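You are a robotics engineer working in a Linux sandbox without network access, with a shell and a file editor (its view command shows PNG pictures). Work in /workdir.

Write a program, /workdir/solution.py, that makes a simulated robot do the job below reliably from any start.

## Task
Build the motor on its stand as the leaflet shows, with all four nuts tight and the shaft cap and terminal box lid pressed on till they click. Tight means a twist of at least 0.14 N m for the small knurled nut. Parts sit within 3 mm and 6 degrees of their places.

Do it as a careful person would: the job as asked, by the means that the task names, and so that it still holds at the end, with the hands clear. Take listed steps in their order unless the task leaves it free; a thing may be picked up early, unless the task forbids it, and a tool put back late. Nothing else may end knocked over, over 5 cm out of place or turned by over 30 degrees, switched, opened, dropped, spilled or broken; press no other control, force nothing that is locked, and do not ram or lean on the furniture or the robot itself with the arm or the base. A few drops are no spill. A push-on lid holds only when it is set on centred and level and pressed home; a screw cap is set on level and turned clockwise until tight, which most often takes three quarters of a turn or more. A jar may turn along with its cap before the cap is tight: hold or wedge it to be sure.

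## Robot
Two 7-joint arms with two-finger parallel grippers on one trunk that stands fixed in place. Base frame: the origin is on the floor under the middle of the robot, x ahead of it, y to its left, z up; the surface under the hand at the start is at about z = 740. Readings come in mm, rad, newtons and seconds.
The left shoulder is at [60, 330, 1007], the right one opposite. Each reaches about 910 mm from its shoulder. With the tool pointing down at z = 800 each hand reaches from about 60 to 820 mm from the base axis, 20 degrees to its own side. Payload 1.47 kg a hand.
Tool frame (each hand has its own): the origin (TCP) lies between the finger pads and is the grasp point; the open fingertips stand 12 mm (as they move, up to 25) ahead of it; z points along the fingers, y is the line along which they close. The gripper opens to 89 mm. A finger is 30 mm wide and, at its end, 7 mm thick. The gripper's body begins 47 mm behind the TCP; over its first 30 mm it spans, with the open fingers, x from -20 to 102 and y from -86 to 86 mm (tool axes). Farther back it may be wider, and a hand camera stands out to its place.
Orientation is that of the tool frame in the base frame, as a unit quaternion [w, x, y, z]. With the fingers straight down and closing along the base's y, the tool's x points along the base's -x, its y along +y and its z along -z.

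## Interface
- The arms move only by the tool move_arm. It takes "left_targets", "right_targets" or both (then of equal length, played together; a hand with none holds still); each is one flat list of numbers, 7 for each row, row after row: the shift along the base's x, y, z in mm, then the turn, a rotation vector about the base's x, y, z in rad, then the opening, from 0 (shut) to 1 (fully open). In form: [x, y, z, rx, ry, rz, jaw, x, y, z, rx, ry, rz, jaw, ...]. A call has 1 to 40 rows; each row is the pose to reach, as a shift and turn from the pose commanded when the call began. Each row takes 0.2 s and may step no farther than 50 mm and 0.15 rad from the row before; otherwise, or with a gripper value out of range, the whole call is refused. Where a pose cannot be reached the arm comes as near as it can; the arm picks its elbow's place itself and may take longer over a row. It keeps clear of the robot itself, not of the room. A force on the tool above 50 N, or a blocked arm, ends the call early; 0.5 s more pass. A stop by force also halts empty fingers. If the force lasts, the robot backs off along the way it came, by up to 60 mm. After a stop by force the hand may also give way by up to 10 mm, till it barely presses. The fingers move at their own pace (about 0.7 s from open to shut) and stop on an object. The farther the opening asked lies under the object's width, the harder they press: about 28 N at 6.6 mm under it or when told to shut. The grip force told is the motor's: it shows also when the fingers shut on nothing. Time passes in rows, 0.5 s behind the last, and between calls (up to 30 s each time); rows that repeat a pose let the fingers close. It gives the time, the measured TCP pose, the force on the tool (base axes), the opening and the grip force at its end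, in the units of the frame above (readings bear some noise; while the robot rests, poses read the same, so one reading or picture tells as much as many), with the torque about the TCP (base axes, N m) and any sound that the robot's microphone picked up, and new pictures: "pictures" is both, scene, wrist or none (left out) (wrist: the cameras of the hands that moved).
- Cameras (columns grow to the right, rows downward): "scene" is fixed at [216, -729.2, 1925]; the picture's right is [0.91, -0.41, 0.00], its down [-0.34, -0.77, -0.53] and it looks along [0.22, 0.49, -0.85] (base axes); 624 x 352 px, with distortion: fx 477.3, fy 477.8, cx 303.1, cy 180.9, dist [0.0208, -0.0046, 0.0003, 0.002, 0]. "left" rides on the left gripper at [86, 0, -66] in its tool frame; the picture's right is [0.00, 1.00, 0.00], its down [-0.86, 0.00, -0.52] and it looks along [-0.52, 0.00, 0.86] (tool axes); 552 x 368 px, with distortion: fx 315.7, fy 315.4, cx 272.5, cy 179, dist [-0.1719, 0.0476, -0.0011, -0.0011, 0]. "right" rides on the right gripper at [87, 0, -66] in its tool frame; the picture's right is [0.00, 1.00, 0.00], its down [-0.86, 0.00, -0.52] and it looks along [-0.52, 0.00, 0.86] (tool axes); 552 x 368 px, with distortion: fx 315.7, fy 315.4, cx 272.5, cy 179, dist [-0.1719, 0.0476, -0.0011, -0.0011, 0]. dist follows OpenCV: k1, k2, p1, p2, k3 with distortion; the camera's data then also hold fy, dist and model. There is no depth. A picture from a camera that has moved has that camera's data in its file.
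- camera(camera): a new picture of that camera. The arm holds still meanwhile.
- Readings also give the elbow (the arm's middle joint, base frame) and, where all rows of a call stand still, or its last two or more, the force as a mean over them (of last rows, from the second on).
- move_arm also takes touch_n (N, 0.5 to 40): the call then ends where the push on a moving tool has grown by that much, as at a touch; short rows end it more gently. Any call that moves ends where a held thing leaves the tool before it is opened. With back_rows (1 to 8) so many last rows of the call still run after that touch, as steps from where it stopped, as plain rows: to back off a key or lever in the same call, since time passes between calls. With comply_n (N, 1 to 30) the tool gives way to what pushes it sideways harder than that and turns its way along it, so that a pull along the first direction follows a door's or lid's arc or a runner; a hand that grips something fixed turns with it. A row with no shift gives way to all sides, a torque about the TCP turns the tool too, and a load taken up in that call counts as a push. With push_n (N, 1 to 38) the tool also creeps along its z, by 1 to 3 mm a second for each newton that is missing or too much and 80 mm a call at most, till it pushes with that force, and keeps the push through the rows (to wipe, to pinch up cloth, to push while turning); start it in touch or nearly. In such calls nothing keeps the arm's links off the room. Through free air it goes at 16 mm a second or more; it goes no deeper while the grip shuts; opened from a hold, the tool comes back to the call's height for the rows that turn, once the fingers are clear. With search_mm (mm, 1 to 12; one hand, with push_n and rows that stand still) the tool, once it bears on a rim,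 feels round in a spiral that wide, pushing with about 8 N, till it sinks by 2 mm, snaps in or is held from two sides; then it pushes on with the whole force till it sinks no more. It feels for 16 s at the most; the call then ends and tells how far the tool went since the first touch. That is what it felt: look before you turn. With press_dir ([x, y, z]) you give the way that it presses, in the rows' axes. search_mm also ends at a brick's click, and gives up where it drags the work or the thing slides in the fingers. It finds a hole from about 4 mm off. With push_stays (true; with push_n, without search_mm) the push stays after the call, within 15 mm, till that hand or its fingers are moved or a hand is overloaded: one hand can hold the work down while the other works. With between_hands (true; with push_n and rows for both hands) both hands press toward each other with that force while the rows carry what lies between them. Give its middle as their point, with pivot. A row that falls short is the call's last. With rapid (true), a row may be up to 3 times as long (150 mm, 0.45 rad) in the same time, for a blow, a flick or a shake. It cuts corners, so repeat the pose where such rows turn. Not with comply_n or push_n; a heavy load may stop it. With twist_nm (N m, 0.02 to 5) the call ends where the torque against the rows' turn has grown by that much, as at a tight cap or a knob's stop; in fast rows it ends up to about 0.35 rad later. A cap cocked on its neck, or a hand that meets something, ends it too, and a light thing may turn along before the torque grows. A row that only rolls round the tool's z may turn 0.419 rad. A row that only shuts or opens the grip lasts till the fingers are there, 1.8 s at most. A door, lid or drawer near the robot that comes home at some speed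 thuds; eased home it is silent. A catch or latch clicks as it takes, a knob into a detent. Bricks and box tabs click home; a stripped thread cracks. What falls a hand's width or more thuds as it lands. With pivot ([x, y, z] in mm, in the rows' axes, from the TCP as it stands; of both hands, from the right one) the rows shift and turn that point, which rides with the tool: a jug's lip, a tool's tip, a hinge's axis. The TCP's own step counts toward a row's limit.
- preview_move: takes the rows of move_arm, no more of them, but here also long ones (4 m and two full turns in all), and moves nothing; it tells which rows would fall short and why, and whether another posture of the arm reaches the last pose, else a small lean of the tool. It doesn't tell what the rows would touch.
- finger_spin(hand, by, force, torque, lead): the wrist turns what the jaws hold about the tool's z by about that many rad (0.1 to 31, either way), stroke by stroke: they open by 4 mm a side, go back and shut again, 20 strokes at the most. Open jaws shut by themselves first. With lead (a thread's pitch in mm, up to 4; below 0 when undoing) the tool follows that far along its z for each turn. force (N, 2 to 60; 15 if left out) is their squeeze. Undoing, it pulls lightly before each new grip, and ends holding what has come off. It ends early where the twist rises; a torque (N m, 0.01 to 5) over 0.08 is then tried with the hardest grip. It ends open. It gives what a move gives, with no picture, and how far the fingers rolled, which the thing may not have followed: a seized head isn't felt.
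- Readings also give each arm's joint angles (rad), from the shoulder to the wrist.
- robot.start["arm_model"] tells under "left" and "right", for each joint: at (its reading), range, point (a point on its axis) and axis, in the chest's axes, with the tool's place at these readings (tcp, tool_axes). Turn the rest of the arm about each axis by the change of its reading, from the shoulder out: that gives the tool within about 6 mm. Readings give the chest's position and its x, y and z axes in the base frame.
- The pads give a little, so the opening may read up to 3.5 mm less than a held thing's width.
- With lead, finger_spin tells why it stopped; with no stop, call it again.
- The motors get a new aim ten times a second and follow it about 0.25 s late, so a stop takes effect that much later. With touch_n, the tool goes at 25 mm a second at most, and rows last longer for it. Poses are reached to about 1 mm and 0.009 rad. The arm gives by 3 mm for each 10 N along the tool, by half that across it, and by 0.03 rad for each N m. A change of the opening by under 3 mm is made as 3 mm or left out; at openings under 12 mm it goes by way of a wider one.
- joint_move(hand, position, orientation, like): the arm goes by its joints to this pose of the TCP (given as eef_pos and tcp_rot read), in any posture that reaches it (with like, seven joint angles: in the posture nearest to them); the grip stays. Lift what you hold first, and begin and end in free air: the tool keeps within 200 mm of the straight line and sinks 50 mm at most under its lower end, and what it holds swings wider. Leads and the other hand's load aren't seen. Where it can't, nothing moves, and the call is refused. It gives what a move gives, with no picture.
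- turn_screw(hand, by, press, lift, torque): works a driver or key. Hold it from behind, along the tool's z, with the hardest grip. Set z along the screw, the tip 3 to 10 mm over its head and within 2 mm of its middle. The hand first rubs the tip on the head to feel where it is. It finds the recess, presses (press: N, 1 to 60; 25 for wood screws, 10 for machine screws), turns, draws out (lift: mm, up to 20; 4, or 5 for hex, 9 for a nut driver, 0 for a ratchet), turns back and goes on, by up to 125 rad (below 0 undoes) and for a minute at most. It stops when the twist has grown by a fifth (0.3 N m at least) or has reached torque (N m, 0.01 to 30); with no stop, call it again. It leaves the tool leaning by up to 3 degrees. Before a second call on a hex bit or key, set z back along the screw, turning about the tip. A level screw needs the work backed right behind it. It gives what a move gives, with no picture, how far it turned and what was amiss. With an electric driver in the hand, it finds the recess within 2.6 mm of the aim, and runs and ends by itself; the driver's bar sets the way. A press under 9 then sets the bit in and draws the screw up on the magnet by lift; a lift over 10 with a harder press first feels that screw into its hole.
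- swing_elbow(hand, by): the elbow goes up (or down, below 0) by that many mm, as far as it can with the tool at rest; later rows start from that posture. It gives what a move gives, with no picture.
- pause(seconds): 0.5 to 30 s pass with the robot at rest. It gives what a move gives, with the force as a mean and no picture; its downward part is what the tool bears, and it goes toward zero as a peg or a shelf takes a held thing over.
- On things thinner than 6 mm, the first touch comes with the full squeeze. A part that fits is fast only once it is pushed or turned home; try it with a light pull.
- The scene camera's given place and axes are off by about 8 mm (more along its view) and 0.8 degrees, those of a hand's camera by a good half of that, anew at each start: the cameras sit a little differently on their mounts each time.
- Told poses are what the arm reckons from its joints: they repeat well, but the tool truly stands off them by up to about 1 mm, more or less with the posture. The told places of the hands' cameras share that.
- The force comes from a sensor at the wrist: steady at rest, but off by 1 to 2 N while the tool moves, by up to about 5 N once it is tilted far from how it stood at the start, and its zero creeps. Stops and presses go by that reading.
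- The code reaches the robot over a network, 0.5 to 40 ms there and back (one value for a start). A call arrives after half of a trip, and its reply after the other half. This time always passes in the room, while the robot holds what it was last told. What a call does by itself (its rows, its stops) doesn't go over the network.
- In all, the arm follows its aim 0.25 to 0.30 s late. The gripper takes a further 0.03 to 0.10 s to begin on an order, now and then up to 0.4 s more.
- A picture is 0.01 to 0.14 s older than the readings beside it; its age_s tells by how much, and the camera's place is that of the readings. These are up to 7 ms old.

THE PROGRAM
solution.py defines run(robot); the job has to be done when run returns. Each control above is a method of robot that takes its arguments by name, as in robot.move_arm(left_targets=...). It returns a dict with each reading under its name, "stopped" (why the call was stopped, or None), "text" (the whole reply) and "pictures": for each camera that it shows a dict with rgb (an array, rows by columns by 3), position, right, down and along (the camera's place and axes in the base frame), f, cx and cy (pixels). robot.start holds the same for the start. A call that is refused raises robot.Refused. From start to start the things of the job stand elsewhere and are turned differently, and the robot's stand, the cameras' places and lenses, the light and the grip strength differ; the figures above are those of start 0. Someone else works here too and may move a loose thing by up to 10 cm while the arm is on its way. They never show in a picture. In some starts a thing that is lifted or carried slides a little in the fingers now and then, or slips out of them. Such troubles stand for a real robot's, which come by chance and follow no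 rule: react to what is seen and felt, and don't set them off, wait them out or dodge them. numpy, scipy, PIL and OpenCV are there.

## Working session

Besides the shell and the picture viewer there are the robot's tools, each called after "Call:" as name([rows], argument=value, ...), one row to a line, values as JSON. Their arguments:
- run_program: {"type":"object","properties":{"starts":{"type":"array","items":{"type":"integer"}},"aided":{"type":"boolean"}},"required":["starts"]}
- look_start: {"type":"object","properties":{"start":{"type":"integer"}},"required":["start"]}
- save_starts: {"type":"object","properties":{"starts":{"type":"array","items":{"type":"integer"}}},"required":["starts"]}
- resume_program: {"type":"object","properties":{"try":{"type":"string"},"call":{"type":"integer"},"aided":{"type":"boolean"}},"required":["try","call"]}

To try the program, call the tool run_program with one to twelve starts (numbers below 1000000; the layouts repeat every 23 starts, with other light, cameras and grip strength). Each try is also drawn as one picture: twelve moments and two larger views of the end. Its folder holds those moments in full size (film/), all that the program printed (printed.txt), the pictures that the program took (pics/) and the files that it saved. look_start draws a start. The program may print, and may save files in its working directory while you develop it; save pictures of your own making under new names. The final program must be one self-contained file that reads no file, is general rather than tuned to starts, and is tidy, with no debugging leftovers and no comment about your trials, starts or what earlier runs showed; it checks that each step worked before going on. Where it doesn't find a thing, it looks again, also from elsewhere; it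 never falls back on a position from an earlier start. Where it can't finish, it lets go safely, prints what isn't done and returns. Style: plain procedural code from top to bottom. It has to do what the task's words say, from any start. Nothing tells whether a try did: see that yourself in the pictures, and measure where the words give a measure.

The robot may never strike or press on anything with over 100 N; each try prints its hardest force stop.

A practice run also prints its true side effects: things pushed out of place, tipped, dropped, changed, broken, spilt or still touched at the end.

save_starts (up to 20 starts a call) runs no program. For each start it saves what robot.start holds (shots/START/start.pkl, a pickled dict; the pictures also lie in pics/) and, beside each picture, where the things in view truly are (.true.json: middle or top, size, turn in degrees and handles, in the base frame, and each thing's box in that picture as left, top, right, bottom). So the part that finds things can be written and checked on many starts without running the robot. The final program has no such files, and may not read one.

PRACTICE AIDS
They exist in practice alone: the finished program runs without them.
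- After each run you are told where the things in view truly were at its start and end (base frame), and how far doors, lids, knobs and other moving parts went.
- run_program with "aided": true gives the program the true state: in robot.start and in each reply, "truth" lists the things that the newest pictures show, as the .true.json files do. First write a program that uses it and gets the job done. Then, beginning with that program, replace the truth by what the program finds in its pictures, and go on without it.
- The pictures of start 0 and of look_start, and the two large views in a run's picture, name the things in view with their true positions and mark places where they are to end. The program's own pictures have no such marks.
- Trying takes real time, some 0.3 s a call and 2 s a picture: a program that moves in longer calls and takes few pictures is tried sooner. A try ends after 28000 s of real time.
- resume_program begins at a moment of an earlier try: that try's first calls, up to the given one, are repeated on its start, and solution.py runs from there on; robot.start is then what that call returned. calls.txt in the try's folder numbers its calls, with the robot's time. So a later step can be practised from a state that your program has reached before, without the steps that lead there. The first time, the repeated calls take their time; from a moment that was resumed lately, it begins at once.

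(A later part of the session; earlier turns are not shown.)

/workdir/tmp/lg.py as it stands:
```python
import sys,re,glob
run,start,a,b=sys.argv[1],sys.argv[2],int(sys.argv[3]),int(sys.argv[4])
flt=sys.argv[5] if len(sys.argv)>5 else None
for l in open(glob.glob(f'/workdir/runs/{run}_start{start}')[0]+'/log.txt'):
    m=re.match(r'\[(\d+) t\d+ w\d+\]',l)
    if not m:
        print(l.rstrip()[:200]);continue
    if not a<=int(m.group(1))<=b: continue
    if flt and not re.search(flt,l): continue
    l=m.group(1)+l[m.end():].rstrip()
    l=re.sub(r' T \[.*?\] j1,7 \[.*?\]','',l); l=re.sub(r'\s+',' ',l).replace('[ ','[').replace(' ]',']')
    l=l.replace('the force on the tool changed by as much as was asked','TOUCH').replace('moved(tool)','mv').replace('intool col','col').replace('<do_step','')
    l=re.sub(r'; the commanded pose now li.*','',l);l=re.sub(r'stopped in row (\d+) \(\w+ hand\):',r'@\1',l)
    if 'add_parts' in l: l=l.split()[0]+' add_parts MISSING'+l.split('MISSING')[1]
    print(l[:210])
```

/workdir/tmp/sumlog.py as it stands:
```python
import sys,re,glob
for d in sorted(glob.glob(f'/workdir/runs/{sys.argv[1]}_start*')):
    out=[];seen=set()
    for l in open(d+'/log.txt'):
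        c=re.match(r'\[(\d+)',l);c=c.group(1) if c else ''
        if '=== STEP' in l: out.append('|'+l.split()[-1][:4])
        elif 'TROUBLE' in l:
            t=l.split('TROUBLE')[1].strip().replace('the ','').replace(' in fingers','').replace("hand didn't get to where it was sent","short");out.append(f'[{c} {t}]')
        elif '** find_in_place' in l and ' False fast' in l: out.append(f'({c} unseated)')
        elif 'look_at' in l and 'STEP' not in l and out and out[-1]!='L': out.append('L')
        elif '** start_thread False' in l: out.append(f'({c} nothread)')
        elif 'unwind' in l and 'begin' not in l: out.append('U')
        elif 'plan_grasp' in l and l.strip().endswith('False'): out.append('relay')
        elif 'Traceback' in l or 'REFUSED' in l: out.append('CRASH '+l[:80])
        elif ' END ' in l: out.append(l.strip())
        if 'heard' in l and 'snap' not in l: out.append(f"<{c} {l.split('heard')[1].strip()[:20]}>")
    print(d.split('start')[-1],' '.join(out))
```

Call:
run_program(starts=[110,111,112,113,114,115,116,117,211,212,213,214], aided=true)

```text
start 110: the program ran to its end; ended at 1149 s after 524 calls; force stops 0; side effects: none; picture: runs/027_start110/film.png
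truly, at the start (base frame, mm): motor flange stand middle [590.0, 59.0, 798.0], turned 166.0 degrees; preload washer middle [375.0, 279.0, 759.0], turned -92.0 degrees; ball bearing middle [666.0, 191.0, 744.0], turned 19.0 degrees; fan motor stator middle [401.0, 48.0, 762.0], turned 166.0 degrees; cage rotor middle [528.0, 426.0, 822.0], turned -67.0 degrees; brass spacer middle [508.0, 340.0, 744.0], turned -59.0 degrees; ball bearing middle [592.0, 255.0, 744.0], turned -170.0 degrees; rear end shield middle [507.0, -103.0, 757.0], turned 128.0 degrees; shaft seal middle [407.0, -87.0, 744.0], turned 55.0 degrees; cooling fan middle [542.0, -234.0, 752.0], turned -71.0 degrees; run capacitor middle [500.0, 269.0, 771.0], turned 48.0 degrees; small knurled nut middle [379.0, -163.0, 750.0], turned 161.0 degrees; small knurled nut middle [613.0, -139.0, 750.0], turned -107.0 degrees; small knurled nut middle [502.0, -321.0, 750.0], turned 137.0 degrees; small knurled nut middle [445.0, -247.0, 750.0], turned -86.0 degrees; shaft cap middle [461.0, -319.0, 747.0], turned 98.0 degrees
truly, at the end (base frame, mm): motor flange stand middle [590.0, 59.0, 798.0], turned 166.0 degrees; fan motor stator middle [592.0, 59.0, 814.0], turned 166.0 degrees; rear end shield middle [591.0, 59.0, 841.0], turned 166.0 degrees; cooling fan middle [592.0, 59.0, 882.0], turned -42.0 degrees; run capacitor middle [659.0, 42.0, 819.0], turned 103.0 degrees; small knurled nut middle [631.0, 82.0, 858.0], turned -103.0 degrees; small knurled nut middle [553.0, 36.0, 858.0], turned -91.0 degrees; small knurled nut middle [615.0, 20.0, 858.0], turned -4.0 degrees; small knurled nut middle [569.0, 98.0, 858.0], turned 93.0 degrees; terminal box lid middle [516.0, 78.0, 818.0], turned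 -14.0 degrees; rotor holder middle [528.0, 426.0, 765.0], turned -67.0 degrees; washer rest middle [375.0, 279.0, 749.0], turned -92.0 degrees; red pole coil middle [525.0, -624.0, 752.0], turned 0.0 degrees; red pole coil middle [613.0, -624.0, 752.0], turned -10.0 degrees; green pole coil middle [525.0, -712.0, 752.0], turned 170.0 degrees

start 111: the program ran to its end; ended at 913 s after 420 calls; force stops 0; side effects: none; picture: runs/027_start111/film.png
truly, at the start (base frame, mm): motor flange stand middle [633.0, -11.0, 798.0], turned -89.0 degrees; preload washer middle [508.0, 143.0, 759.0], turned -108.0 degrees; ball bearing middle [544.0, 357.0, 744.0], turned 16.0 degrees; fan motor stator middle [549.0, 263.0, 762.0], turned 127.0 degrees; cage rotor middle [674.0, 255.0, 822.0], turned -101.0 degrees; brass spacer middle [604.0, 363.0, 744.0], turned 94.0 degrees; ball bearing middle [427.0, 97.0, 744.0], turned 12.0 degrees; rear end shield middle [570.0, -197.0, 757.0], turned 105.0 degrees; shaft seal middle [524.0, -305.0, 744.0], turned -113.0 degrees; cooling fan middle [649.0, -336.0, 752.0], turned 31.0 degrees; run capacitor middle [766.0, -28.0, 771.0], turned 155.0 degrees; small knurled nut middle [528.0, -105.0, 750.0], turned -127.0 degrees; small knurled nut middle [482.0, -128.0, 750.0], turned -139.0 degrees; small knurled nut middle [524.0, 54.0, 750.0], turned -51.0 degrees; small knurled nut middle [487.0, 5.0, 750.0], turned 163.0 degrees; shaft cap middle [475.0, -300.0, 747.0], turned -122.0 degrees
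truly, at the end (base frame, mm): motor flange stand middle [633.0, -11.0, 798.0], turned -89.0 degrees; fan motor stator middle [634.0, -9.0, 814.0], turned -179.0 degrees; cage rotor middle [633.0, -9.0, 830.0], turned -135.0 degrees; rear end shield middle [633.0, -9.0, 841.0], turned 91.0 degrees; cooling fan middle [633.0, -9.0, 882.0], turned 61.0 degrees; run capacitor middle [632.0, 61.0, 819.0], turned -130.0 degrees; small knurled nut middle [665.0, -40.0, 858.0], turned -156.0 degrees; small knurled nut middle [665.0, 24.0, 858.0], turned 25.0 degrees; small knurled nut middle [601.0, 23.0, 858.0], turned -152.0 degrees; small knurled nut middle [601.0, -41.0, 858.0], turned -105.0 degrees; shaft cap middle [633.0, -9.0, 902.0], turned -89.0 degrees; short stepped mandrel middle [610.0, 570.0, 793.0], turned -90.0 degrees; washer rest middle [508.0, 143.0, 749.0], turned -108.0 degrees; rotor holder middle [674.0, 255.0, 765.0], turned -101.0 degrees

start 112: the program ran to its end; ended at 871 s after 402 calls; force stops 0; side effects: none; picture: runs/027_start112/film.png
truly, at the start (base frame, mm): motor flange stand middle [479.0, -8.0, 798.0], turned 37.0 degrees; preload washer middle [386.0, 184.0, 759.0], turned -85.0 degrees; ball bearing middle [443.0, 352.0, 744.0], turned 147.0 degrees; fan motor stator middle [506.0, 183.0, 762.0], turned 44.0 degrees; cage rotor middle [528.0, 315.0, 822.0], turned -84.0 degrees; brass spacer middle [720.0, 108.0, 744.0], turned -38.0 degrees; ball bearing middle [352.0, 344.0, 744.0], turned 39.0 degrees; rear end shield middle [436.0, -200.0, 757.0], turned 145.0 degrees; shaft seal middle [451.0, -432.0, 744.0], turned 6.0 degrees; cooling fan middle [480.0, -351.0, 752.0], turned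 69.0 degrees; run capacitor middle [672.0, 203.0, 771.0], turned -177.0 degrees; small knurled nut middle [325.0, -243.0, 750.0], turned -20.0 degrees; small knurled nut middle [336.0, -180.0, 750.0], turned 123.0 degrees; small knurled nut middle [628.0, -298.0, 750.0], turned 44.0 degrees; small knurled nut middle [702.0, -252.0, 750.0], turned -28.0 degrees; shaft cap middle [600.0, -407.0, 747.0], turned -85.0 degrees
truly, at the end (base frame, mm): motor flange stand middle [479.0, -8.0, 798.0], turned 37.0 degrees; fan motor stator middle [478.0, -8.0, 814.0], turned -53.0 degrees; rear end shield middle [478.0, -9.0, 841.0], turned 127.0 degrees; cooling fan middle [478.0, -9.0, 882.0], turned 106.0 degrees; run capacitor middle [423.0, -51.0, 819.0], turned -5.0 degrees; small knurled nut middle [472.0, -54.0, 858.0], turned 138.0 degrees; small knurled nut middle [484.0, 36.0, 858.0], turned 163.0 degrees; small knurled nut middle [433.0, -3.0, 858.0], turned -123.0 degrees; small knurled nut middle [523.0, -15.0, 858.0], turned 145.0 degrees; shaft cap middle [478.0, -9.0, 902.0], turned -34.0 degrees; rotor holder middle [528.0, 315.0, 765.0], turned -84.0 degrees; washer rest middle [386.0, 184.0, 749.0], turned -85.0 degrees

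start 113: the program ran to its end; ended at 837 s after 380 calls; force stops 0; side effects: none; picture: runs/027_start113/film.png
truly, at the start (base frame, mm): motor flange stand middle [504.0, 80.0, 798.0], turned -180.0 degrees; preload washer middle [361.0, 277.0, 759.0], turned -91.0 degrees; ball bearing middle [339.0, 468.0, 744.0], turned 155.0 degrees; fan motor stator middle [587.0, 239.0, 762.0], turned -82.0 degrees; cage rotor middle [501.0, 424.0, 822.0], turned -118.0 degrees; brass spacer middle [474.0, 306.0, 744.0], turned -33.0 degrees; ball bearing middle [439.0, 193.0, 744.0], turned -64.0 degrees; rear end shield middle [400.0, -93.0, 757.0], turned -89.0 degrees; shaft seal middle [508.0, -245.0, 744.0], turned -162.0 degrees; cooling fan middle [692.0, -224.0, 752.0], turned -74.0 degrees; run capacitor middle [678.0, -2.0, 771.0], turned -142.0 degrees; small knurled nut middle [571.0, -58.0, 750.0], turned 71.0 degrees; small knurled nut middle [330.0, 56.0, 750.0], turned 119.0 degrees; small knurled nut middle [565.0, -330.0, 750.0], turned 5.0 degrees; small knurled nut middle [646.0, -128.0, 750.0], turned -156.0 degrees; shaft cap middle [422.0, -206.0, 747.0], turned 35.0 degrees
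truly, at the end (base frame, mm): motor flange stand middle [505.0, 80.0, 798.0], turned -180.0 degrees; fan motor stator middle [507.0, 80.0, 814.0], turned -180.0 degrees; rear end shield middle [507.0, 81.0, 841.0], turned -90.0 degrees; cooling fan middle [507.0, 80.0, 882.0], turned -52.0 degrees; run capacitor middle [576.0, 81.0, 819.0], turned 8.0 degrees; small knurled nut middle [538.0, 113.0, 858.0], turned -40.0 degrees; small knurled nut middle [539.0, 49.0, 858.0], turned -163.0 degrees; small knurled nut middle [474.0, 112.0, 858.0], turned -85.0 degrees; shaft cap middle [507.0, 80.0, 902.0], turned 64.0 degrees; rotor holder middle [501.0, 424.0, 765.0], turned -118.0 degrees; washer rest middle [361.0, 277.0, 749.0], turned -91.0 degrees; red pole coil middle [525.0, -624.0, 752.0], turned 0.0 degrees; short stepped mandrel middle [510.0, 670.0, 793.0], turned -90.0 degrees; red pole coil middle [613.0, -624.0, 752.0], turned -10.0 degrees; green pole coil middle [525.0, -712.0, 752.0], turned 170.0 degrees

start 114: the program ran to its end; ended at 963 s after 431 calls; force stops 0; side effects: none; picture: runs/027_start114/film.png
truly, at the start (base frame, mm): motor flange stand middle [569.0, -71.0, 798.0], turned -91.0 degrees; preload washer middle [474.0, 167.0, 759.0], turned -94.0 degrees; ball bearing middle [394.0, 178.0, 744.0], turned 103.0 degrees; fan motor stator middle [371.0, -33.0, 762.0], turned 78.0 degrees; cage rotor middle [658.0, 163.0, 822.0], turned -69.0 degrees; brass spacer middle [375.0, 133.0, 744.0], turned -63.0 degrees; ball bearing middle [491.0, 264.0, 744.0], turned 172.0 degrees; rear end shield middle [420.0, -174.0, 757.0], turned 134.0 degrees; shaft seal middle [561.0, -347.0, 744.0], turned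 -174.0 degrees; cooling fan middle [720.0, -217.0, 752.0], turned 16.0 degrees; run capacitor middle [695.0, -22.0, 771.0], turned 144.0 degrees; small knurled nut middle [681.0, -477.0, 750.0], turned -67.0 degrees; small knurled nut middle [358.0, 54.0, 750.0], turned -125.0 degrees; small knurled nut middle [389.0, -302.0, 750.0], turned 17.0 degrees; small knurled nut middle [438.0, -428.0, 750.0], turned 36.0 degrees; shaft cap middle [500.0, -474.0, 747.0], turned 31.0 degrees
truly, at the end (base frame, mm): motor flange stand middle [569.0, -71.0, 798.0], turned -91.0 degrees; fan motor stator middle [570.0, -69.0, 814.0], turned 179.0 degrees; cage rotor middle [570.0, -69.0, 830.0], turned -83.0 degrees; rear end shield middle [570.0, -69.0, 841.0], turned 179.0 degrees; shaft seal middle [570.0, -69.0, 863.0], turned -145.0 degrees; cooling fan middle [569.0, -69.0, 882.0], turned 36.0 degrees; run capacitor middle [570.0, 1.0, 819.0], turned -51.0 degrees; small knurled nut middle [601.0, -101.0, 858.0], turned -32.0 degrees; small knurled nut middle [538.0, -36.0, 858.0], turned 173.0 degrees; terminal box lid middle [568.0, -147.0, 818.0], turned -90.0 degrees; short stepped mandrel middle [560.0, 520.0, 793.0], turned -90.0 degrees; washer rest middle [474.0, 167.0, 749.0], turned -94.0 degrees

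start 115: the program ran to its end; ended at 870 s after 404 calls; force stops 0; side effects: none; picture: runs/027_start115/film.png
truly, at the start (base frame, mm): motor flange stand middle [532.0, -7.0, 798.0], turned -86.0 degrees; preload washer middle [364.0, 53.0, 759.0], turned -65.0 degrees; ball bearing middle [665.0, -63.0, 744.0], turned -139.0 degrees; fan motor stator middle [585.0, 172.0, 762.0], turned 61.0 degrees; cage rotor middle [628.0, 298.0, 822.0], turned -103.0 degrees; brass spacer middle [621.0, 440.0, 744.0], turned 35.0 degrees; ball bearing middle [424.0, 223.0, 744.0], turned 170.0 degrees; rear end shield middle [387.0, -159.0, 757.0], turned -176.0 degrees; shaft seal middle [366.0, -253.0, 744.0], turned 4.0 degrees; cooling fan middle [555.0, -246.0, 752.0], turned 121.0 degrees; run capacitor middle [414.0, -61.0, 771.0], turned -111.0 degrees; small knurled nut middle [528.0, -384.0, 750.0], turned -127.0 degrees; small knurled nut middle [702.0, -213.0, 750.0], turned -128.0 degrees; small knurled nut middle [411.0, -386.0, 750.0], turned -30.0 degrees; small knurled nut middle [350.0, -398.0, 750.0], turned 97.0 degrees; shaft cap middle [459.0, -155.0, 747.0], turned -1.0 degrees
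truly, at the end (base frame, mm): motor flange stand middle [532.0, -7.0, 798.0], turned -86.0 degrees; fan motor stator middle [532.0, -6.0, 814.0], turned 3.0 degrees; cage rotor middle [532.0, -6.0, 830.0], turned -131.0 degrees; ball bearing middle [532.0, -6.0, 850.0], turned 155.0 degrees; rear end shield middle [532.0, -6.0, 841.0], turned -177.0 degrees; shaft seal middle [533.0, -6.0, 863.0], turned 27.0 degrees; cooling fan middle [532.0, -6.0, 882.0], turned 141.0 degrees; run capacitor middle [528.0, 64.0, 819.0], turned 86.0 degrees; small knurled nut middle [498.0, 25.0, 858.0], turned 65.0 degrees; shaft cap middle [532.0, -6.0, 902.0], turned 17.0 degrees; terminal box lid middle [537.0, -83.0, 818.0], turned -87.0 degrees; short stepped mandrel middle [510.0, 570.0, 793.0], turned -90.0 degrees; rotor holder middle [627.0, 298.0, 765.0], turned -104.0 degrees

start 116: the program ran to its end; ended at 924 s after 442 calls; force stops 0; side effects: none; picture: runs/027_start116/film.png
truly, at the start (base frame, mm): motor flange stand middle [604.0, 60.0, 798.0], turned -177.0 degrees; preload washer middle [409.0, 127.0, 759.0], turned -83.0 degrees; ball bearing middle [526.0, 325.0, 744.0], turned -94.0 degrees; fan motor stator middle [492.0, 508.0, 762.0], turned 97.0 degrees; cage rotor middle [612.0, 339.0, 822.0], turned -119.0 degrees; brass spacer middle [699.0, 164.0, 744.0], turned -18.0 degrees; ball bearing middle [783.0, 339.0, 744.0], turned -120.0 degrees; rear end shield middle [603.0, -142.0, 757.0], turned 82.0 degrees; shaft seal middle [389.0, 8.0, 744.0], turned 22.0 degrees; cooling fan middle [758.0, -171.0, 752.0], turned 79.0 degrees; run capacitor middle [665.0, 235.0, 771.0], turned -79.0 degrees; small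 knurled nut middle [509.0, -301.0, 750.0], turned 40.0 degrees; small knurled nut middle [387.0, -239.0, 750.0], turned -65.0 degrees; small knurled nut middle [724.0, -316.0, 750.0], turned -35.0 degrees; small knurled nut middle [444.0, -174.0, 750.0], turned -122.0 degrees; shaft cap middle [386.0, -106.0, 747.0], turned 165.0 degrees
truly, at the end (base frame, mm): motor flange stand middle [604.0, 60.0, 798.0], turned -177.0 degrees; fan motor stator middle [606.0, 60.0, 814.0], turned 2.0 degrees; rear end shield middle [606.0, 60.0, 841.0], turned 92.0 degrees; cooling fan middle [606.0, 61.0, 882.0], turned 98.0 degrees; run capacitor middle [675.0, 63.0, 819.0], turned 59.0 degrees; small knurled nut middle [636.0, 94.0, 858.0], turned 2.0 degrees; small knurled nut middle [572.0, 91.0, 858.0], turned 93.0 degrees; small knurled nut middle [639.0, 30.0, 858.0], turned 104.0 degrees; small knurled nut middle [575.0, 27.0, 858.0], turned -131.0 degrees; shaft cap middle [606.0, 60.0, 902.0], turned 167.0 degrees; terminal box lid middle [528.0, 56.0, 818.0], turned 92.0 degrees; rotor holder middle [612.0, 339.0, 765.0], turned -119.0 degrees; short stepped mandrel middle [560.0, 670.0, 793.0], turned -90.0 degrees; red pole coil middle [575.0, -624.0, 752.0], turned 0.0 degrees; washer rest middle [409.0, 127.0, 749.0], turned -83.0 degrees

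start 117: the program ran to its end; ended at 998 s after 467 calls; force stops 0; side effects: none; picture: runs/027_start117/film.png
truly, at the start (base frame, mm): motor flange stand middle [577.0, 16.0, 798.0], turned -91.0 degrees; preload washer middle [458.0, 184.0, 759.0], turned -81.0 degrees; ball bearing middle [725.0, 372.0, 744.0], turned -11.0 degrees; fan motor stator middle [425.0, 37.0, 762.0], turned -64.0 degrees; cage rotor middle [606.0, 185.0, 822.0], turned -90.0 degrees; brass spacer middle [583.0, 330.0, 744.0], turned -159.0 degrees; ball bearing middle [711.0, 260.0, 744.0], turned -49.0 degrees; rear end shield middle [641.0, -170.0, 757.0], turned -175.0 degrees; shaft seal middle [379.0, -396.0, 744.0], turned 61.0 degrees; cooling fan middle [522.0, -366.0, 752.0], turned 5.0 degrees; run capacitor middle [716.0, 65.0, 771.0], turned -172.0 degrees; small knurled nut middle [515.0, -283.0, 750.0], turned 40.0 degrees; small knurled nut middle [690.0, -381.0, 750.0], turned 169.0 degrees; small knurled nut middle [630.0, -299.0, 750.0], turned 89.0 degrees; small knurled nut middle [493.0, -122.0, 750.0], turned 39.0 degrees; shaft cap middle [408.0, -192.0, 747.0], turned 81.0 degrees
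truly, at the end (base frame, mm): motor flange stand middle [577.0, 16.0, 798.0], turned -91.0 degrees; fan motor stator middle [577.0, 19.0, 814.0], turned -91.0 degrees; rear end shield middle [577.0, 18.0, 841.0], turned 179.0 degrees; cooling fan middle [577.0, 18.0, 882.0], turned 49.0 degrees; run capacitor middle [578.0, 88.0, 819.0], turned -55.0 degrees; small knurled nut middle [545.0, 51.0, 858.0], turned -141.0 degrees; small knurled nut middle [609.0, 50.0, 858.0], turned -7.0 degrees; small knurled nut middle [544.0, -13.0, 858.0], turned -29.0 degrees; small knurled nut middle [608.0, -14.0, 858.0], turned 8.0 degrees; shaft cap middle [576.0, 18.0, 902.0], turned 89.0 degrees; terminal box lid middle [575.0, -60.0, 818.0], turned -91.0 degrees; short stepped mandrel middle [560.0, 570.0, 793.0], turned -90.0 degrees; washer rest middle [458.0, 184.0, 749.0], turned -81.0 degrees; rotor holder middle [606.0, 185.0, 765.0], turned -90.0 degrees

start 211: the program ran to its end; ended at 1593 s after 606 calls; force stops 0; side effects: none; picture: runs/027_start211/film.png
truly, at the start (base frame, mm): motor flange stand middle [580.0, 18.0, 798.0], turned -96.0 degrees; preload washer middle [461.0, 245.0, 759.0], turned -88.0 degrees; ball bearing middle [522.0, 347.0, 744.0], turned 135.0 degrees; fan motor stator middle [522.0, 457.0, 762.0], turned -158.0 degrees; cage rotor middle [566.0, 214.0, 822.0], turned -124.0 degrees; brass spacer middle [436.0, 156.0, 744.0], turned 39.0 degrees; ball bearing middle [418.0, -33.0, 744.0], turned -169.0 degrees; rear end shield middle [515.0, -288.0, 757.0], turned -59.0 degrees; shaft seal middle [690.0, -57.0, 744.0], turned -64.0 degrees; cooling fan middle [635.0, -199.0, 752.0], turned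 171.0 degrees; run capacitor middle [660.0, 190.0, 771.0], turned -118.0 degrees; small knurled nut middle [374.0, 176.0, 750.0], turned 12.0 degrees; small knurled nut middle [388.0, -270.0, 750.0], turned -116.0 degrees; small knurled nut middle [588.0, -383.0, 750.0], turned 4.0 degrees; small knurled nut middle [426.0, -89.0, 750.0], turned -20.0 degrees; shaft cap middle [650.0, -339.0, 747.0], turned -4.0 degrees
truly, at the end (base frame, mm): motor flange stand middle [580.0, 18.0, 798.0], turned -96.0 degrees; fan motor stator middle [581.0, 21.0, 814.0], turned 175.0 degrees; rear end shield middle [581.0, 21.0, 841.0], turned -6.0 degrees; cooling fan middle [581.0, 20.0, 882.0], turned -164.0 degrees; run capacitor middle [588.0, 89.0, 819.0], turned 117.0 degrees; small knurled nut middle [552.0, 55.0, 858.0], turned -150.0 degrees; small knurled nut middle [546.0, -8.0, 858.0], turned 40.0 degrees; small knurled nut middle [616.0, 49.0, 858.0], turned -157.0 degrees; small knurled nut middle [609.0, -14.0, 858.0], turned -44.0 degrees; shaft cap middle [581.0, 20.0, 902.0], turned 34.0 degrees; terminal box lid middle [573.0, -57.0, 818.0], turned -96.0 degrees; washer rest middle [461.0, 245.0, 749.0], turned -88.0 degrees; short stepped mandrel middle [560.0, 620.0, 793.0], turned -90.0 degrees; rotor holder middle [565.0, 214.0, 765.0], turned -124.0 degrees

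start 212: the program ran to its end; ended at 912 s after 439 calls; force stops 0; side effects: none; picture: runs/027_start212/film.png
truly, at the start (base frame, mm): motor flange stand middle [514.0, 19.0, 798.0], turned 160.0 degrees; preload washer middle [437.0, 203.0, 759.0], turned -95.0 degrees; ball bearing middle [609.0, 201.0, 744.0], turned -114.0 degrees; fan motor stator middle [520.0, 476.0, 762.0], turned 32.0 degrees; cage rotor middle [706.0, 377.0, 822.0], turned -105.0 degrees; brass spacer middle [511.0, 365.0, 744.0], turned -28.0 degrees; ball bearing middle [686.0, 108.0, 744.0], turned -83.0 degrees; rear end shield middle [524.0, -198.0, 757.0], turned -162.0 degrees; shaft seal middle [575.0, -108.0, 744.0], turned -6.0 degrees; cooling fan middle [498.0, -337.0, 752.0], turned 150.0 degrees; run capacitor middle [633.0, -165.0, 771.0], turned 20.0 degrees; small knurled nut middle [636.0, -216.0, 750.0], turned 80.0 degrees; small knurled nut middle [682.0, -253.0, 750.0], turned 98.0 degrees; small knurled nut middle [406.0, -171.0, 750.0], turned 168.0 degrees; small knurled nut middle [384.0, -128.0, 750.0], turned 152.0 degrees; shaft cap middle [735.0, -273.0, 747.0], turned -73.0 degrees
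truly, at the end (base frame, mm): motor flange stand middle [514.0, 19.0, 798.0], turned 160.0 degrees; fan motor stator middle [516.0, 19.0, 814.0], turned 70.0 degrees; cage rotor middle [516.0, 19.0, 830.0], turned -139.0 degrees; rear end shield middle [515.0, 19.0, 841.0], turned -110.0 degrees; cooling fan middle [516.0, 19.0, 882.0], turned -163.0 degrees; run capacitor middle [581.0, -4.0, 819.0], turned -101.0 degrees; small knurled nut middle [496.0, 59.0, 858.0], turned -30.0 degrees; small knurled nut middle [535.0, -22.0, 858.0], turned -109.0 degrees; small knurled nut middle [557.0, 38.0, 858.0], turned -60.0 degrees; small knurled nut middle [475.0, -1.0, 858.0], turned 10.0 degrees; shaft cap middle [516.0, 19.0, 902.0], turned -33.0 degrees; terminal box lid middle [442.0, 45.0, 818.0], turned -110.0 degrees; short stepped mandrel middle [560.0, 620.0, 793.0], turned -90.0 degrees; washer rest middle [437.0, 203.0, 749.0], turned -95.0 degrees; rotor holder middle [706.0, 377.0, 765.0], turned -105.0 degrees

start 213: the program ran to its end; ended at 962 s after 452 calls; force stops 0; side effects: none; picture: runs/027_start213/film.png
truly, at the start (base frame, mm): motor flange stand middle [491.0, 55.0, 798.0], turned 89.0 degrees; preload washer middle [418.0, 206.0, 759.0], turned -96.0 degrees; ball bearing middle [518.0, 224.0, 744.0], turned -90.0 degrees; fan motor stator middle [484.0, 476.0, 762.0], turned -78.0 degrees; cage rotor middle [608.0, 371.0, 822.0], turned -95.0 degrees; brass spacer middle [379.0, 284.0, 744.0], turned 46.0 degrees; ball bearing middle [584.0, 242.0, 744.0], turned 160.0 degrees; rear end shield middle [573.0, -118.0, 757.0], turned -83.0 degrees; shaft seal middle [432.0, -201.0, 744.0], turned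 -84.0 degrees; cooling fan middle [693.0, -272.0, 752.0], turned -8.0 degrees; run capacitor middle [734.0, -119.0, 771.0], turned 44.0 degrees; small knurled nut middle [614.0, 108.0, 750.0], turned -65.0 degrees; small knurled nut middle [488.0, -139.0, 750.0], turned -91.0 degrees; small knurled nut middle [514.0, -305.0, 750.0], turned 147.0 degrees; small knurled nut middle [582.0, -234.0, 750.0], turned 70.0 degrees; shaft cap middle [461.0, -282.0, 747.0], turned 84.0 degrees
truly, at the end (base frame, mm): motor flange stand middle [491.0, 55.0, 798.0], turned 89.0 degrees; fan motor stator middle [491.0, 53.0, 814.0], turned 179.0 degrees; rear end shield middle [491.0, 52.0, 841.0], turned -91.0 degrees; cooling fan middle [491.0, 53.0, 882.0], turned 36.0 degrees; run capacitor middle [490.0, -16.0, 819.0], turned 161.0 degrees; small knurled nut middle [460.0, 86.0, 858.0], turned 14.0 degrees; small knurled nut middle [524.0, 85.0, 858.0], turned -174.0 degrees; terminal box lid middle [493.0, 131.0, 818.0], turned -1.0 degrees; short stepped mandrel middle [560.0, 620.0, 793.0], turned -90.0 degrees; washer rest middle [418.0, 206.0, 749.0], turned -96.0 degrees; red pole coil middle [575.0, -674.0, 752.0], turned 0.0 degrees

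start 214: the program ran to its end; ended at 1197 s after 552 calls; force stops 0; side effects: none; picture: runs/027_start214/film.png
truly, at the start (base frame, mm): motor flange stand middle [630.0, -12.0, 798.0], turned -90.0 degrees; preload washer middle [494.0, 131.0, 759.0], turned -93.0 degrees; ball bearing middle [525.0, 31.0, 744.0], turned 105.0 degrees; fan motor stator middle [600.0, 159.0, 762.0], turned -80.0 degrees; cage rotor middle [688.0, 272.0, 822.0], turned -87.0 degrees; brass spacer middle [810.0, 169.0, 744.0], turned -101.0 degrees; ball bearing middle [461.0, 66.0, 744.0], turned -108.0 degrees; rear end shield middle [564.0, -188.0, 757.0], turned 19.0 degrees; shaft seal middle [725.0, -156.0, 744.0], turned 1.0 degrees; cooling fan middle [807.0, -341.0, 752.0], turned -77.0 degrees; run capacitor middle [710.0, 145.0, 771.0], turned 125.0 degrees; small knurled nut middle [698.0, -194.0, 750.0], turned 88.0 degrees; small knurled nut middle [647.0, -296.0, 750.0], turned -140.0 degrees; small knurled nut middle [494.0, -96.0, 750.0], turned 40.0 degrees; small knurled nut middle [527.0, -289.0, 750.0], turned 128.0 degrees; shaft cap middle [496.0, -364.0, 747.0], turned 158.0 degrees
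truly, at the end (base frame, mm): motor flange stand middle [630.0, -12.0, 798.0], turned -90.0 degrees; fan motor stator middle [631.0, -10.0, 814.0], turned -90.0 degrees; rear end shield middle [630.0, -10.0, 841.0], turned 0.0 degrees; cooling fan middle [630.0, -10.0, 882.0], turned -45.0 degrees; run capacitor middle [710.0, 145.0, 771.0], turned 125.0 degrees; small knurled nut middle [662.0, -42.0, 858.0], turned 5.0 degrees; small knurled nut middle [662.0, 22.0, 858.0], turned 28.0 degrees; small knurled nut middle [598.0, 22.0, 858.0], turned 165.0 degrees; small knurled nut middle [598.0, -42.0, 858.0], turned -99.0 degrees; shaft cap middle [630.0, -10.0, 902.0], turned -171.0 degrees; terminal box lid middle [708.0, 176.0, 761.0], turned -89.0 degrees; short stepped mandrel middle [610.0, 570.0, 793.0], turned -90.0 degrees; washer rest middle [494.0, 131.0, 749.0], turned -93.0 degrees; rotor holder middle [688.0, 272.0, 765.0], turned -87.0 degrees
Not done: lid, capacitor (the lid wasn't found).
```

```bash
cd /workdir; python3 tmp/sumlog.py 027
```

```text
110 |wash |bear |stat |roto |spac |bear |shie |nut |nut |nut |nut [335 nut slipped out of fingers] [349 nut slipped out of fingers] |seal [395 seal slipped out of fingers] |fan |cap |lid |capa [524 t1149 w2468] END 16
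111 |wash |bear |stat |roto [98 rotor slipped out of fingers] |spac |bear |shie [155 shield slipped out of fingers] |nut |nut |nut |nut |seal |fan |cap |lid |capa relay [420 t913 w1727] END 16
112 |wash |bear |stat |roto |spac |bear [134 bearing slipped out of fingers] |shie |nut |nut |nut U |nut |seal |fan |cap |lid |capa [402 t871 w1728] END 16
113 |wash |bear |stat |roto |spac |bear |shie |nut |nut |nut |nut |seal |fan |cap |lid |capa [380 t837 w1659] END 16
114 |wash |bear |stat relay |roto |spac relay |bear |shie |nut relay |nut |nut |nut |seal |fan |cap |lid |capa [431 t963 w1944] END 16
115 |wash |bear |stat |roto |spac |bear |shie |nut |nut |nut |nut |seal U |fan |cap |lid |capa [404 t870 w1720] END 16
116 |wash |bear |stat |roto |spac |bear relay |shie |nut U |nut relay |nut |nut |seal |fan relay |cap |lid |capa [442 t924 w1763] END 16
117 |wash |bear |stat |roto |spac |bear |shie |nut |nut |nut [242 nut slipped out of fingers] |nut |seal [325 seal slipped out of fingers] |fan |cap [374 cap slipped out of fingers] relay |lid U |capa [443 capacitor slipped out of fingers] [467 t998 w1895] END 16
211 |wash [44 drop washer] [46 washer slipped out of fingers] [63 washer slipped out of fingers] [81 washer slipped out of fingers] [113 washer slipped out of fingers] [129 washer slipped out of fingers] [153 washer slipped out of fingers] |bear |stat |roto |spac |bear |shie |nut |nut |nut |nut |seal [481 drop seal] <482 : thud> [483 seal slipped out of fingers] |fan |cap |lid [550 drop lid] <551 : thud> [552 lid slipped out of fingers] |capa [606 t1593 w3143] END 16
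212 |wash |bear |stat |roto |spac |bear |shie |nut [167 drop nut] [169 nut slipped out of fingers] |nut |nut |nut |seal |fan [338 drop fan] [340 fan slipped out of fingers] |cap |lid |capa [413 drop capacitor] [415 capacitor slipped out of fingers] [439 t912 w1782] END 16
213 |wash |bear [62 drop bearing] [64 bearing slipped out of fingers] |stat |roto |spac |bear |shie |nut |nut |nut |nut |seal [323 drop seal] [325 seal slipped out of fingers] |fan |cap [379 drop cap] [381 cap slipped out of fingers] |lid |capa [452 t962 w1851] END 16
214 |wash |bear |stat |roto |spac relay |bear U |shie |nut [187 drop nut] [189 nut slipped out of fingers] |nut [240 nut slipped out of fingers] |nut |nut U |seal |fan relay |cap |lid relay [424 lid slipped out of fingers] relay [439 drop lid] [441 lid slipped out of fingers] [501 lid wasn't found] U [549 lid wasn't found] [552 t1197 w2115] END 14
```

```bash
cd /workdir; python3 tmp/lg.py 027 214 412 456 | grep -v "settle\|look_at" | cut -c1-190; python3 tmp/lg.py 027 214 456 552 'identify|stray' | cut -c1-190
```

```text
412 R travel<travel 2 p [629.7 -9.5 959.8] tip 194.9 yaw -150/0 gap 25.1 0N F [-0.3 0. -0.6]
413 fit follow_stand<find_in_place stand q 0.68 n 694 mv [-0.1 -0.2 0.] z 0.0 lean 0.0 yaw -90.1 at [630. -8.5] TRUE-est [0. -1.4] z 0 tilt 0 yaw -90.0
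413 fit follow_stand<find_in_place stand q 0.68 n 695 mv [-0.5 0.7 0.] z 0.0 lean 0.0 yaw -90.1 at [630. -8.5] TRUE-est [0. -1.4] z 0 tilt 0 yaw -90.0
413 fit find_in_place<follow_up cap q 0.74 n 110 mv [-0.5 0.1 -0.1] z 154.6 lean 0.0 yaw -90.1 at [629.5 -8.8] TRUE-est [0.5 -1.2] z 155 tilt 0 yaw -171.0
413 fit find_in_place<follow_up cap q 0.70 n 110 mv [-0. -0. 1.2] z 155.3 lean 0.5 yaw -90.1 at [629.9 -8.5] TRUE-est [0.1 -1.5] z 155 tilt 0 yaw -171.0
413 ** find_in_place cap 154.5 True fast True
413 ** follow_up
413 === STEP 14 lid
413 ** plan_grasp lid [799.2 110.3 740.] -> left 173 -20 False
414 R travel<travel 14 p [399.3 -420.9 1059.3] tip 294.4 yaw -194/0 gap 25.1 0N F [-0.2 0.4 -0.7]
415 L travel<travel 18 p [791.7 111.3 812.4] tip 51.7 yaw 173/-20 gap 60.4 0N F [0.2 0.2 -0.3]
416 identify lid q 0.48 col 1.00 mv [0.4 2.1 0.1] z 0.0 lean 0.0 yaw -6.4 at [799.4 108.2]
416 ** approach
417 L grasp<bring 1 p [792.1 111.3 813.] tip 51.2 yaw 173/-20 gap 55.1 0N F [0.1 0. 0.]
422 L grasp<bring 1 p [791.3 108.5 769.8] tip 8.0 yaw 174/-20 gap 55.1 0N F [0.3 0.3 0.]
423 L grasp<bring 2 p [791. 108.2 770.] tip 6.9 yaw 174/-20 gap 46.5 28N F [-0.1 -0.1 0.6]
424 L rise<grasp 3 p [790.8 108.5 795.1] tip 30.5 yaw 174/-20 gap 30.4 0N F [0.3 0.2 0.] @3 the held thing left the tool; the commanded pose is now the measured one
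424 !! grasp TROUBLE the lid slipped out of the fingers
425 L open_fingers<free_hands 2 p [790.8 108.5 795.2] tip 31.1 yaw 174/-20 gap 38.3 0N F [0.1 0.2 0.]
426 L rise<free_hands 5 p [791.1 108.3 844.7] tip 80.6 yaw 174/-20 gap 38.3 0N F [0. 0.2 -0.3]
426 ** free_hands
427 L travel<travel 25 p [682.2 57.4 983.2] tip 230.9 yaw 30/4 gap 88.4 0N F [0.2 0.1 -0.5]
428 L travel<travel 3 p [676.9 54.9 989.] tip 236.7 yaw 23/5 gap 88.4 0N F [-0.3 0.1 -0.3]
430 L travel<travel 23 p [789.6 111.9 1020.9] tip 268.6 yaw 153/-25 gap 88.4 0N F [0.2 0.2 0.1]
431 add_parts MISSING []
431 ** stray_spots lid [[np.float64(795.0), np.float64(86.0), np.float64(740.0)], [np.float64(695.0), np.float64(60.0), np.float64(740.0)], [np.float64(695.0), np.float64(-52.0), np.float64(
431 ** look_near
431 ** follow_up
431 ** plan_grasp lid [794.9 112.5 740.] -> left 175 -20 False
432 L travel<travel 11 p [786.6 113.9 811.1] tip 50.4 yaw 175/-20 gap 60.4 0N F [0.1 0. -0.1]
433 identify lid q 0.42 col 1.00 mv [-0.2 2. -0.1] z 0.0 lean 0.0 yaw -5.2 at [794.5 110.5]
433 ** approach
434 L grasp<bring 1 p [787.1 113.6 812.] tip 50.3 yaw 175/-20 gap 55.4 0N F [0. 0.1 -0.2]
436 L grasp<bring 1 p [785.6 111. 769.1] tip 7.4 yaw 175/-20 gap 55.4 0N F [0.2 0.1 -0.1]
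437 L grasp<bring 2 p [785.8 110.6 769.4] tip 6.2 yaw 175/-20 gap 45.9 28N F [0.2 0.4 -0.2]
438 L rise<grasp 3 p [785.8 110.2 794.3] tip 31.1 yaw 175/-20 gap 45.9 28N F [0. 0.2 -0.6]
438 ** grasp
438 ** plan_set_down [528. 264. 740.] tilt 0 yaw 180
439 L travel<set_down 6 p [699.3 149.6 852.3] tip 89.1 yaw 176/-20 gap 45.9 28N F [0.2 0.3 0.1]
439 INJECT TROUBLE drop lid
440 L travel<set_down 2 p [699.6 149.4 852.4] tip 90.8 yaw 176/-20 gap 56.1 0N F [0.3 0. -0.1]
441 L travel<set_down 2 p [699.6 149.4 852.4] tip 87.7 yaw 176/-20 gap 30.0 0N F [0.2 0.2 -0.2]
441 !! set_down TROUBLE the lid slipped out of the fingers
442 L open_fingers<free_hands 2 p [699.6 149.4 852.4] tip 88.3 yaw 176/-20 gap 38.0 0N F [0.2 -0.1 0.]
443 L rise<free_hands 5 p [699.9 149.3 902.5] tip 138.4 yaw 176/-20 gap 38.0 0N F [0.1 0.1 -0.1]
443 ** free_hands
444 L travel<travel 27 p [629. 112.8 1007.] tip 254.7 yaw 25/-5 gap 88.4 0N F [0.1 0.3 -0.3]
446 L travel<travel 23 p [742.7 131.4 1018.8] tip 266.5 yaw 154/-15 gap 88.4 0N F [0. 0.2 0.]
447 add_parts MISSING ['lid']
447 ** stray_spots lid [[np.float64(708.0), np.float64(179.0), np.float64(740.0)], [np.float64(564.0), np.float64(27.0), np.float64(740.0)], [np.float64(694.0), np.float64(67.0), np.float64(
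448 L travel<travel 24 p [695.8 172.8 882.9] tip 130.6 yaw 27/-10 gap 88.4 0N F [0. 0. -0.4]
449 identify lid q 0.11 col 0.42 mv [-2.1 -20.5 -0.2] z 0.0 lean 0.0 yaw 78.1 at [719.4 161.8]
450 L travel<travel 10 p [550.8 24.6 883.9] tip 131.6 yaw 9/-10 gap 88.4 0N F [0.5 0.1 -0.1]
451 identify lid q 0.15 col 0.87 mv [-13.8 8.3 -2.5] z 0.0 lean 0.0 yaw -0.4 at [577. 37.4]
452 L travel<travel 8 p [669.9 58.6 882.6] tip 130.3 yaw 17/-5 gap 88.4 0N F [0.1 0. -0.3]
453 identify lid q 0.06 col 0.00 mv [15. -13.4 1.3] z 0.0 lean 0.0 yaw 51.9 at [683.9 49.9]
454 L travel<travel 15 p [399. 419.4 1059.3] tip 307.0 yaw 56/0 gap 88.4 0N F [-0.1 0.1 -0.3]
455 R travel<travel 38 p [645. -64.3 954.8] tip 202.7 yaw -29/-5 gap 88.8 0N F [-0.4 -0.2 -0.5]
456 R travel<travel 5 p [669.3 -27.9 881.] tip 128.9 yaw -15/-5 gap 88.8 0N F [-0.2 0. -0.1]
457 identify lid q 0.08 col 0.16 mv [2.3 -3.2 0.2] z 0.0 lean 0.0 yaw -7.6 at [691.3 -37.3]
490 ** stray_spots lid [[np.float64(710.0), np.float64(176.0), np.float64(740.0)], [np.float64(388.0), np.float64(-274.0), np.float64(740.0)], [np.float64(564.0), np.float64(24.0), np.float6
492 identify lid q 0.16 col 0.42 mv [0.8 -15.5 0.3] z 0.0 lean 0.0 yaw 1.4 at [716.2 161.7]
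495 identify lid q 0.12 col 0.21 mv [10.5 -10.2 1.8] z 0.0 lean 0.0 yaw 42.1 at [373.7 -277.4]
498 identify lid q 0.16 col 0.89 mv [-14.5 8. -2.6] z 0.0 lean 0.0 yaw 0.0 at [577.3 34.2]
501 identify lid q 0.24 col 0.72 mv [-13.6 -1.7 -2.4] z 0.0 lean 0.0 yaw -0.3 at [577. -84.9]
538 ** stray_spots lid [[np.float64(710.0), np.float64(176.0), np.float64(740.0)], [np.float64(564.0), np.float64(-80.0), np.float64(740.0)], [np.float64(564.0), np.float64(24.0), np.float64
540 identify lid q 0.13 col 0.42 mv [0.4 -16. 0.] z 0.0 lean 0.0 yaw 2.0 at [716.7 161.5]
543 identify lid q 0.24 col 0.72 mv [-13.7 -1.8 -2.4] z 0.0 lean 0.0 yaw -0.9 at [577.1 -85.]
546 identify lid q 0.15 col 0.87 mv [-14. 10.2 -2.5] z 0.0 lean 0.0 yaw -0.9 at [576.5 36.2]
549 identify lid q 0.16 col 0.37 mv [8.1 -18. 1.4] z 0.0 lean 0.0 yaw 34.5 at [371.7 -289.1]
```

```bash
cd /workdir; python3 tmp/lg.py 027 211 54 185 'grasp|TROUBLE|identify' | grep -v settle | cut -c1-170 | head -90
```

```text
54 identify washer q 0.69 col 1.00 mv [-1.3 -0.8 -0.2] z 0.0 lean 0.0 yaw 0.0 at [468.8 119.5] TRUE-est [-0.8 0.5] z 0 tilt 0 yaw -100.0
54 ** plan_grasp washer [468.8 119.5 740.] -> right -15 8 True
57 identify washer q 0.65 col 1.00 mv [0.8 1.8 -0.1] z 0.0 lean 0.0 yaw 0.0 at [468.5 121.5] TRUE-est [-0.5 -1.5] z 0 tilt 0 yaw -100.0
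58 R grasp<bring 1 p [474.1 117.5 796.1] tip 32.1 yaw -15/8 gap 38.8 0N F [-0.2 -0.1 0.]
60 R grasp<bring 1 p [473. 120. 766.3] tip 2.3 yaw -15/8 gap 38.8 0N F [-0.6 -0.5 0.9] @1 TOUCH
61 R grasp<bring 5 p [473.4 121.2 765.9] tip 2.1 yaw -15/8 gap 40.7 4N F [-6. -5. 14.7]
62 R grasp<bring 5 p [474.7 123.2 767.5] tip 2.7 yaw -15/8 gap 27.2 20N F [-3.9 -2.5 15.4]
63 R rise<grasp 3 p [473.9 119. 780.1] tip 15.2 yaw -15/8 gap 26.0 0N F [-0.3 0. 0.] @3 the held thing left the tool; the commanded pose is now the measured one
63 !! grasp TROUBLE the washer slipped out of the fingers
72 identify washer q 0.62 col 1.00 mv [-1.5 -0.8 -0.3] z 0.0 lean 0.0 yaw 0.0 at [470.3 122.5] TRUE-est [-1.3 0.5] z 0 tilt 0 yaw -100.0
72 ** plan_grasp washer [470.3 122.5 740.] -> left 0 8 True
74 identify washer q 0.70 col 1.00 mv [0.1 0.7 -0.] z 0.0 lean 0.0 yaw 0.0 at [470.2 123.2] TRUE-est [-1.2 -0.2] z 0 tilt 0 yaw -100.0
75 L grasp<bring 1 p [475.5 122.5 796.7] tip 32.7 yaw 0/8 gap 38.4 0N F [-0.4 0. -0.2]
77 L grasp<bring 1 p [474.7 123.1 766.] tip 2.0 yaw 0/8 gap 38.4 0N F [-1.3 0.7 2.4]
78 L grasp<bring 1 p [474.7 123.1 766.] tip 2.0 yaw 0/8 gap 38.4 0N F [-1.9 0.9 4.5]
79 L grasp<bring 5 p [474.8 122.2 765.4] tip 1.5 yaw 0/8 gap 40.0 2N F [-7.7 3.4 16.]
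80 L grasp<bring 5 p [477.5 120.9 767.4] tip 2.6 yaw 0/8 gap 27.6 2N F [-4.3 1.3 15.]
81 L rise<grasp 3 p [475.7 123. 783.6] tip 18.8 yaw 0/8 gap 26.5 0N F [-0.3 0.2 -0.2] @3 the held thing left the tool; the commanded pose is now the measured one
81 !! grasp TROUBLE the washer slipped out of the fingers
89 identify washer q 0.67 col 1.00 mv [-1.7 -2.2 -0.3] z 0.0 lean 0.0 yaw 0.0 at [470.6 121.5] TRUE-est [-0.6 -0.5] z 0 tilt 0 yaw -100.0
89 ** plan_grasp washer [470.6 121.5 740.] -> right -45 -8 True
92 identify washer q 0.00 col 0.08 mv [11. 5.7 1.5] z 0.0 lean 0.0 yaw 0.0 at [466.7 133.4] TRUE-est [-48.7 -12.4] z 0 tilt 0 yaw -99.0
99 identify washer q 0.54 col 1.00 mv [2.6 0.5 0.5] z 0.0 lean 0.0 yaw 0.0 at [379.8 121.6] TRUE-est [-0.8 -0.6] z 0 tilt 0 yaw -91.0
101 identify washer q 0.03 col 0.32 mv [-17. 11.4 -3.2] z 0.0 lean 0.0 yaw 0.0 at [568.8 170.2] TRUE-est [-189.8 -49.2] z 0 tilt 0 yaw -91.0
103 identify washer q 0.00 col 0.19 mv [3.8 8.4 0.6] z 0.0 lean 0.0 yaw 0.0 at [447.4 111.1] TRUE-est [-68.4 9.9] z 0 tilt 0 yaw -91.0
105 identify washer q 0.06 col 0.23 mv [-9.9 13.5 -1.9] z 0.0 lean 0.0 yaw 0.0 at [530.2 328.3] TRUE-est [-151.2 -207.3] z 0 tilt 0 yaw -91.0
105 ** plan_grasp washer [379.8 121.6 740.] -> left 75 -8 True
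107 identify washer q 0.54 col 1.00 mv [0.7 0.2 0.1] z 0.0 lean 0.0 yaw 0.0 at [379.5 121.] TRUE-est [-0.5 0.] z 0 tilt 0 yaw -91.0
108 L grasp<bring 1 p [376.4 115.2 796.6] tip 32.6 yaw 75/-8 gap 38.4 0N F [-0.4 0.1 -0.1]
110 L grasp<bring 1 p [376.7 115.6 766.1] tip 2.1 yaw 75/-8 gap 38.4 0N F [-0.4 -0.2 0.6] @1 TOUCH
111 L grasp<bring 5 p [377.9 115. 765.4] tip 1.6 yaw 75/-8 gap 40.5 5N F [-3.4 3.6 15.3]
112 L grasp<bring 5 p [376.6 114.8 766.4] tip 1.6 yaw 75/-8 gap 28.4 6N F [-4.8 4.1 15.8]
113 L rise<grasp 3 p [376. 114.4 785.8] tip 20.9 yaw 75/-8 gap 25.6 0N F [-0.5 0. -0.4] @3 the held thing left the tool; the commanded pose is now the measured one
113 !! grasp TROUBLE the washer slipped out of the fingers
121 identify washer q 0.67 col 1.00 mv [0.9 -1.3 0.2] z 0.0 lean 0.0 yaw 0.0 at [379.7 121.1] TRUE-est [-0.7 -0.1] z 0 tilt 0 yaw -91.0
121 ** plan_grasp washer [379.7 121.1 740.] -> left 75 -8 True
123 identify washer q 0.58 col 1.00 mv [0.8 0.3 0.1] z 0.0 lean 0.0 yaw 0.0 at [379.2 120.4] TRUE-est [-0.2 0.6] z 0 tilt 0 yaw -91.0
124 L grasp<bring 1 p [377. 114.9 796.8] tip 32.8 yaw 75/-8 gap 38.8 0N F [-0.3 0. 0.]
126 L grasp<bring 1 p [376.9 114.7 765.9] tip 1.9 yaw 75/-8 gap 39.2 2N F [-1.5 0.5 3.8]
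127 L grasp<bring 5 p [377.5 114.4 765.7] tip 1.9 yaw 75/-8 gap 40.7 4N F [-4.6 4. 13.8]
128 L grasp<bring 5 p [377.2 114.2 767.] tip 2.2 yaw 75/-8 gap 27.2 21N F [-5.5 4.5 15.7]
129 L rise<grasp 3 p [376.7 113.7 785.3] tip 20.4 yaw 75/-8 gap 25.6 0N F [-0.4 0.6 -0.1] @3 the held thing left the tool; the commanded pose is now the measured one
129 !! grasp TROUBLE the washer slipped out of the fingers
137 identify washer q 0.58 col 1.00 mv [0.8 -0.4 0.1] z 0.0 lean 0.0 yaw 0.0 at [382.4 119.3] TRUE-est [-1.4 0.7] z 0 tilt 0 yaw -92.0
139 identify washer q 0.04 col 0.32 mv [-17.7 11.2 -3.] z 0.0 lean 0.0 yaw 0.0 at [568.2 170.5] TRUE-est [-187.2 -50.5] z 0 tilt 0 yaw -92.0
142 identify washer q 0.15 col 0.87 mv [-8.7 -7.4 -1.5] z 0.0 lean 0.0 yaw 0.0 at [521.3 -24.4] TRUE-est [-140.3 144.4] z 0 tilt 0 yaw -92.0
145 identify washer q 0.04 col 0.30 mv [-4.6 -12.6 -0.8] z 0.0 lean 0.0 yaw 0.0 at [470.2 286.1] TRUE-est [-89.2 -166.1] z 0 tilt 0 yaw -92.0
145 ** plan_grasp washer [382.4 119.3 740.] -> left 60 -8 True
147 identify washer q 0.48 col 1.00 mv [0.6 0.3 0.1] z 0.0 lean 0.0 yaw 0.0 at [381.9 119.] TRUE-est [-0.9 1.] z 0 tilt 0 yaw -92.0
148 L grasp<bring 1 p [378.5 114. 796.3] tip 32.3 yaw 60/-8 gap 38.4 0N F [-0.1 0.3 0.]
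150 L grasp<bring 1 p [378.7 113.8 766.] tip 2.0 yaw 60/-8 gap 38.4 0N F [-1. 1. 2.1]
151 L grasp<bring 5 p [379.3 113.4 765.5] tip 1.6 yaw 60/-8 gap 40.0 4N F [-3.3 3.9 15.]
152 L grasp<bring 5 p [380. 113. 766.5] tip 1.7 yaw 60/-8 gap 28.0 4N F [-2.5 3. 15.8]
153 L rise<grasp 3 p [378.2 113.4 785.1] tip 20.2 yaw 60/-8 gap 26.0 0N F [-0.1 0.2 0.] @3 the held thing left the tool; the commanded pose is now the measured one
153 !! grasp TROUBLE the washer slipped out of the fingers
161 identify washer q 0.58 col 1.00 mv [0.8 1. 0.1] z 0.0 lean 0.0 yaw 0.0 at [380.6 119.4] TRUE-est [-0.6 -0.4] z 0 tilt 0 yaw -86.0
163 identify washer q 0.03 col 0.30 mv [-17.9 11.5 -3.1] z 0.0 lean 0.0 yaw 0.0 at [570.6 169.6] TRUE-est [-190.6 -50.6] z 0 tilt 0 yaw -86.0
165 identify washer q 0.03 col 0.36 mv [-4.5 -23.6 -0.8] z 0.0 lean 0.0 yaw 0.0 at [476.7 275.6] TRUE-est [-96.7 -156.6] z 0 tilt 0 yaw -86.0
168 identify washer q 0.14 col 0.76 mv [-8.4 10.5 -1.3] z 0.0 lean 0.0 yaw 0.0 at [522.9 -7.7] TRUE-est [-142.9 126.7] z 0 tilt 0 yaw -86.0
168 ** plan_grasp washer [380.6 119.4 740.] -> left 60 -8 True
171 identify washer q 0.47 col 1.00 mv [0.6 0.2 0.1] z 0.0 lean 0.0 yaw 0.0 at [380.2 119.] TRUE-est [-0.2 0.] z 0 tilt 0 yaw -86.0
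172 L grasp<bring 1 p [376.3 114.6 796.3] tip 32.3 yaw 60/-8 gap 38.8 0N F [-0.1 0.2 0.1]
176 L grasp<bring 1 p [376.6 114.4 765.9] tip 1.9 yaw 60/-8 gap 38.8 0N F [-0.1 0.5 0.8]
177 L grasp<bring 1 p [376.7 114.3 765.9] tip 1.9 yaw 60/-8 gap 39.2 0N F [-1.6 1. 4.9]
178 L grasp<bring 5 p [377.2 113.9 765.4] tip 1.6 yaw 60/-8 gap 40.5 3N F [-3.5 3.5 16.1]
179 L grasp<bring 5 p [378.9 113. 766.4] tip 1.6 yaw 60/-8 gap 27.6 21N F [-1.6 0.7 14.7]
180 L rise<grasp 3 p [376.1 114.6 784.8] tip 20.0 yaw 60/-8 gap 27.6 21N F [-0.1 0.2 -0.1]
180 ** grasp
```

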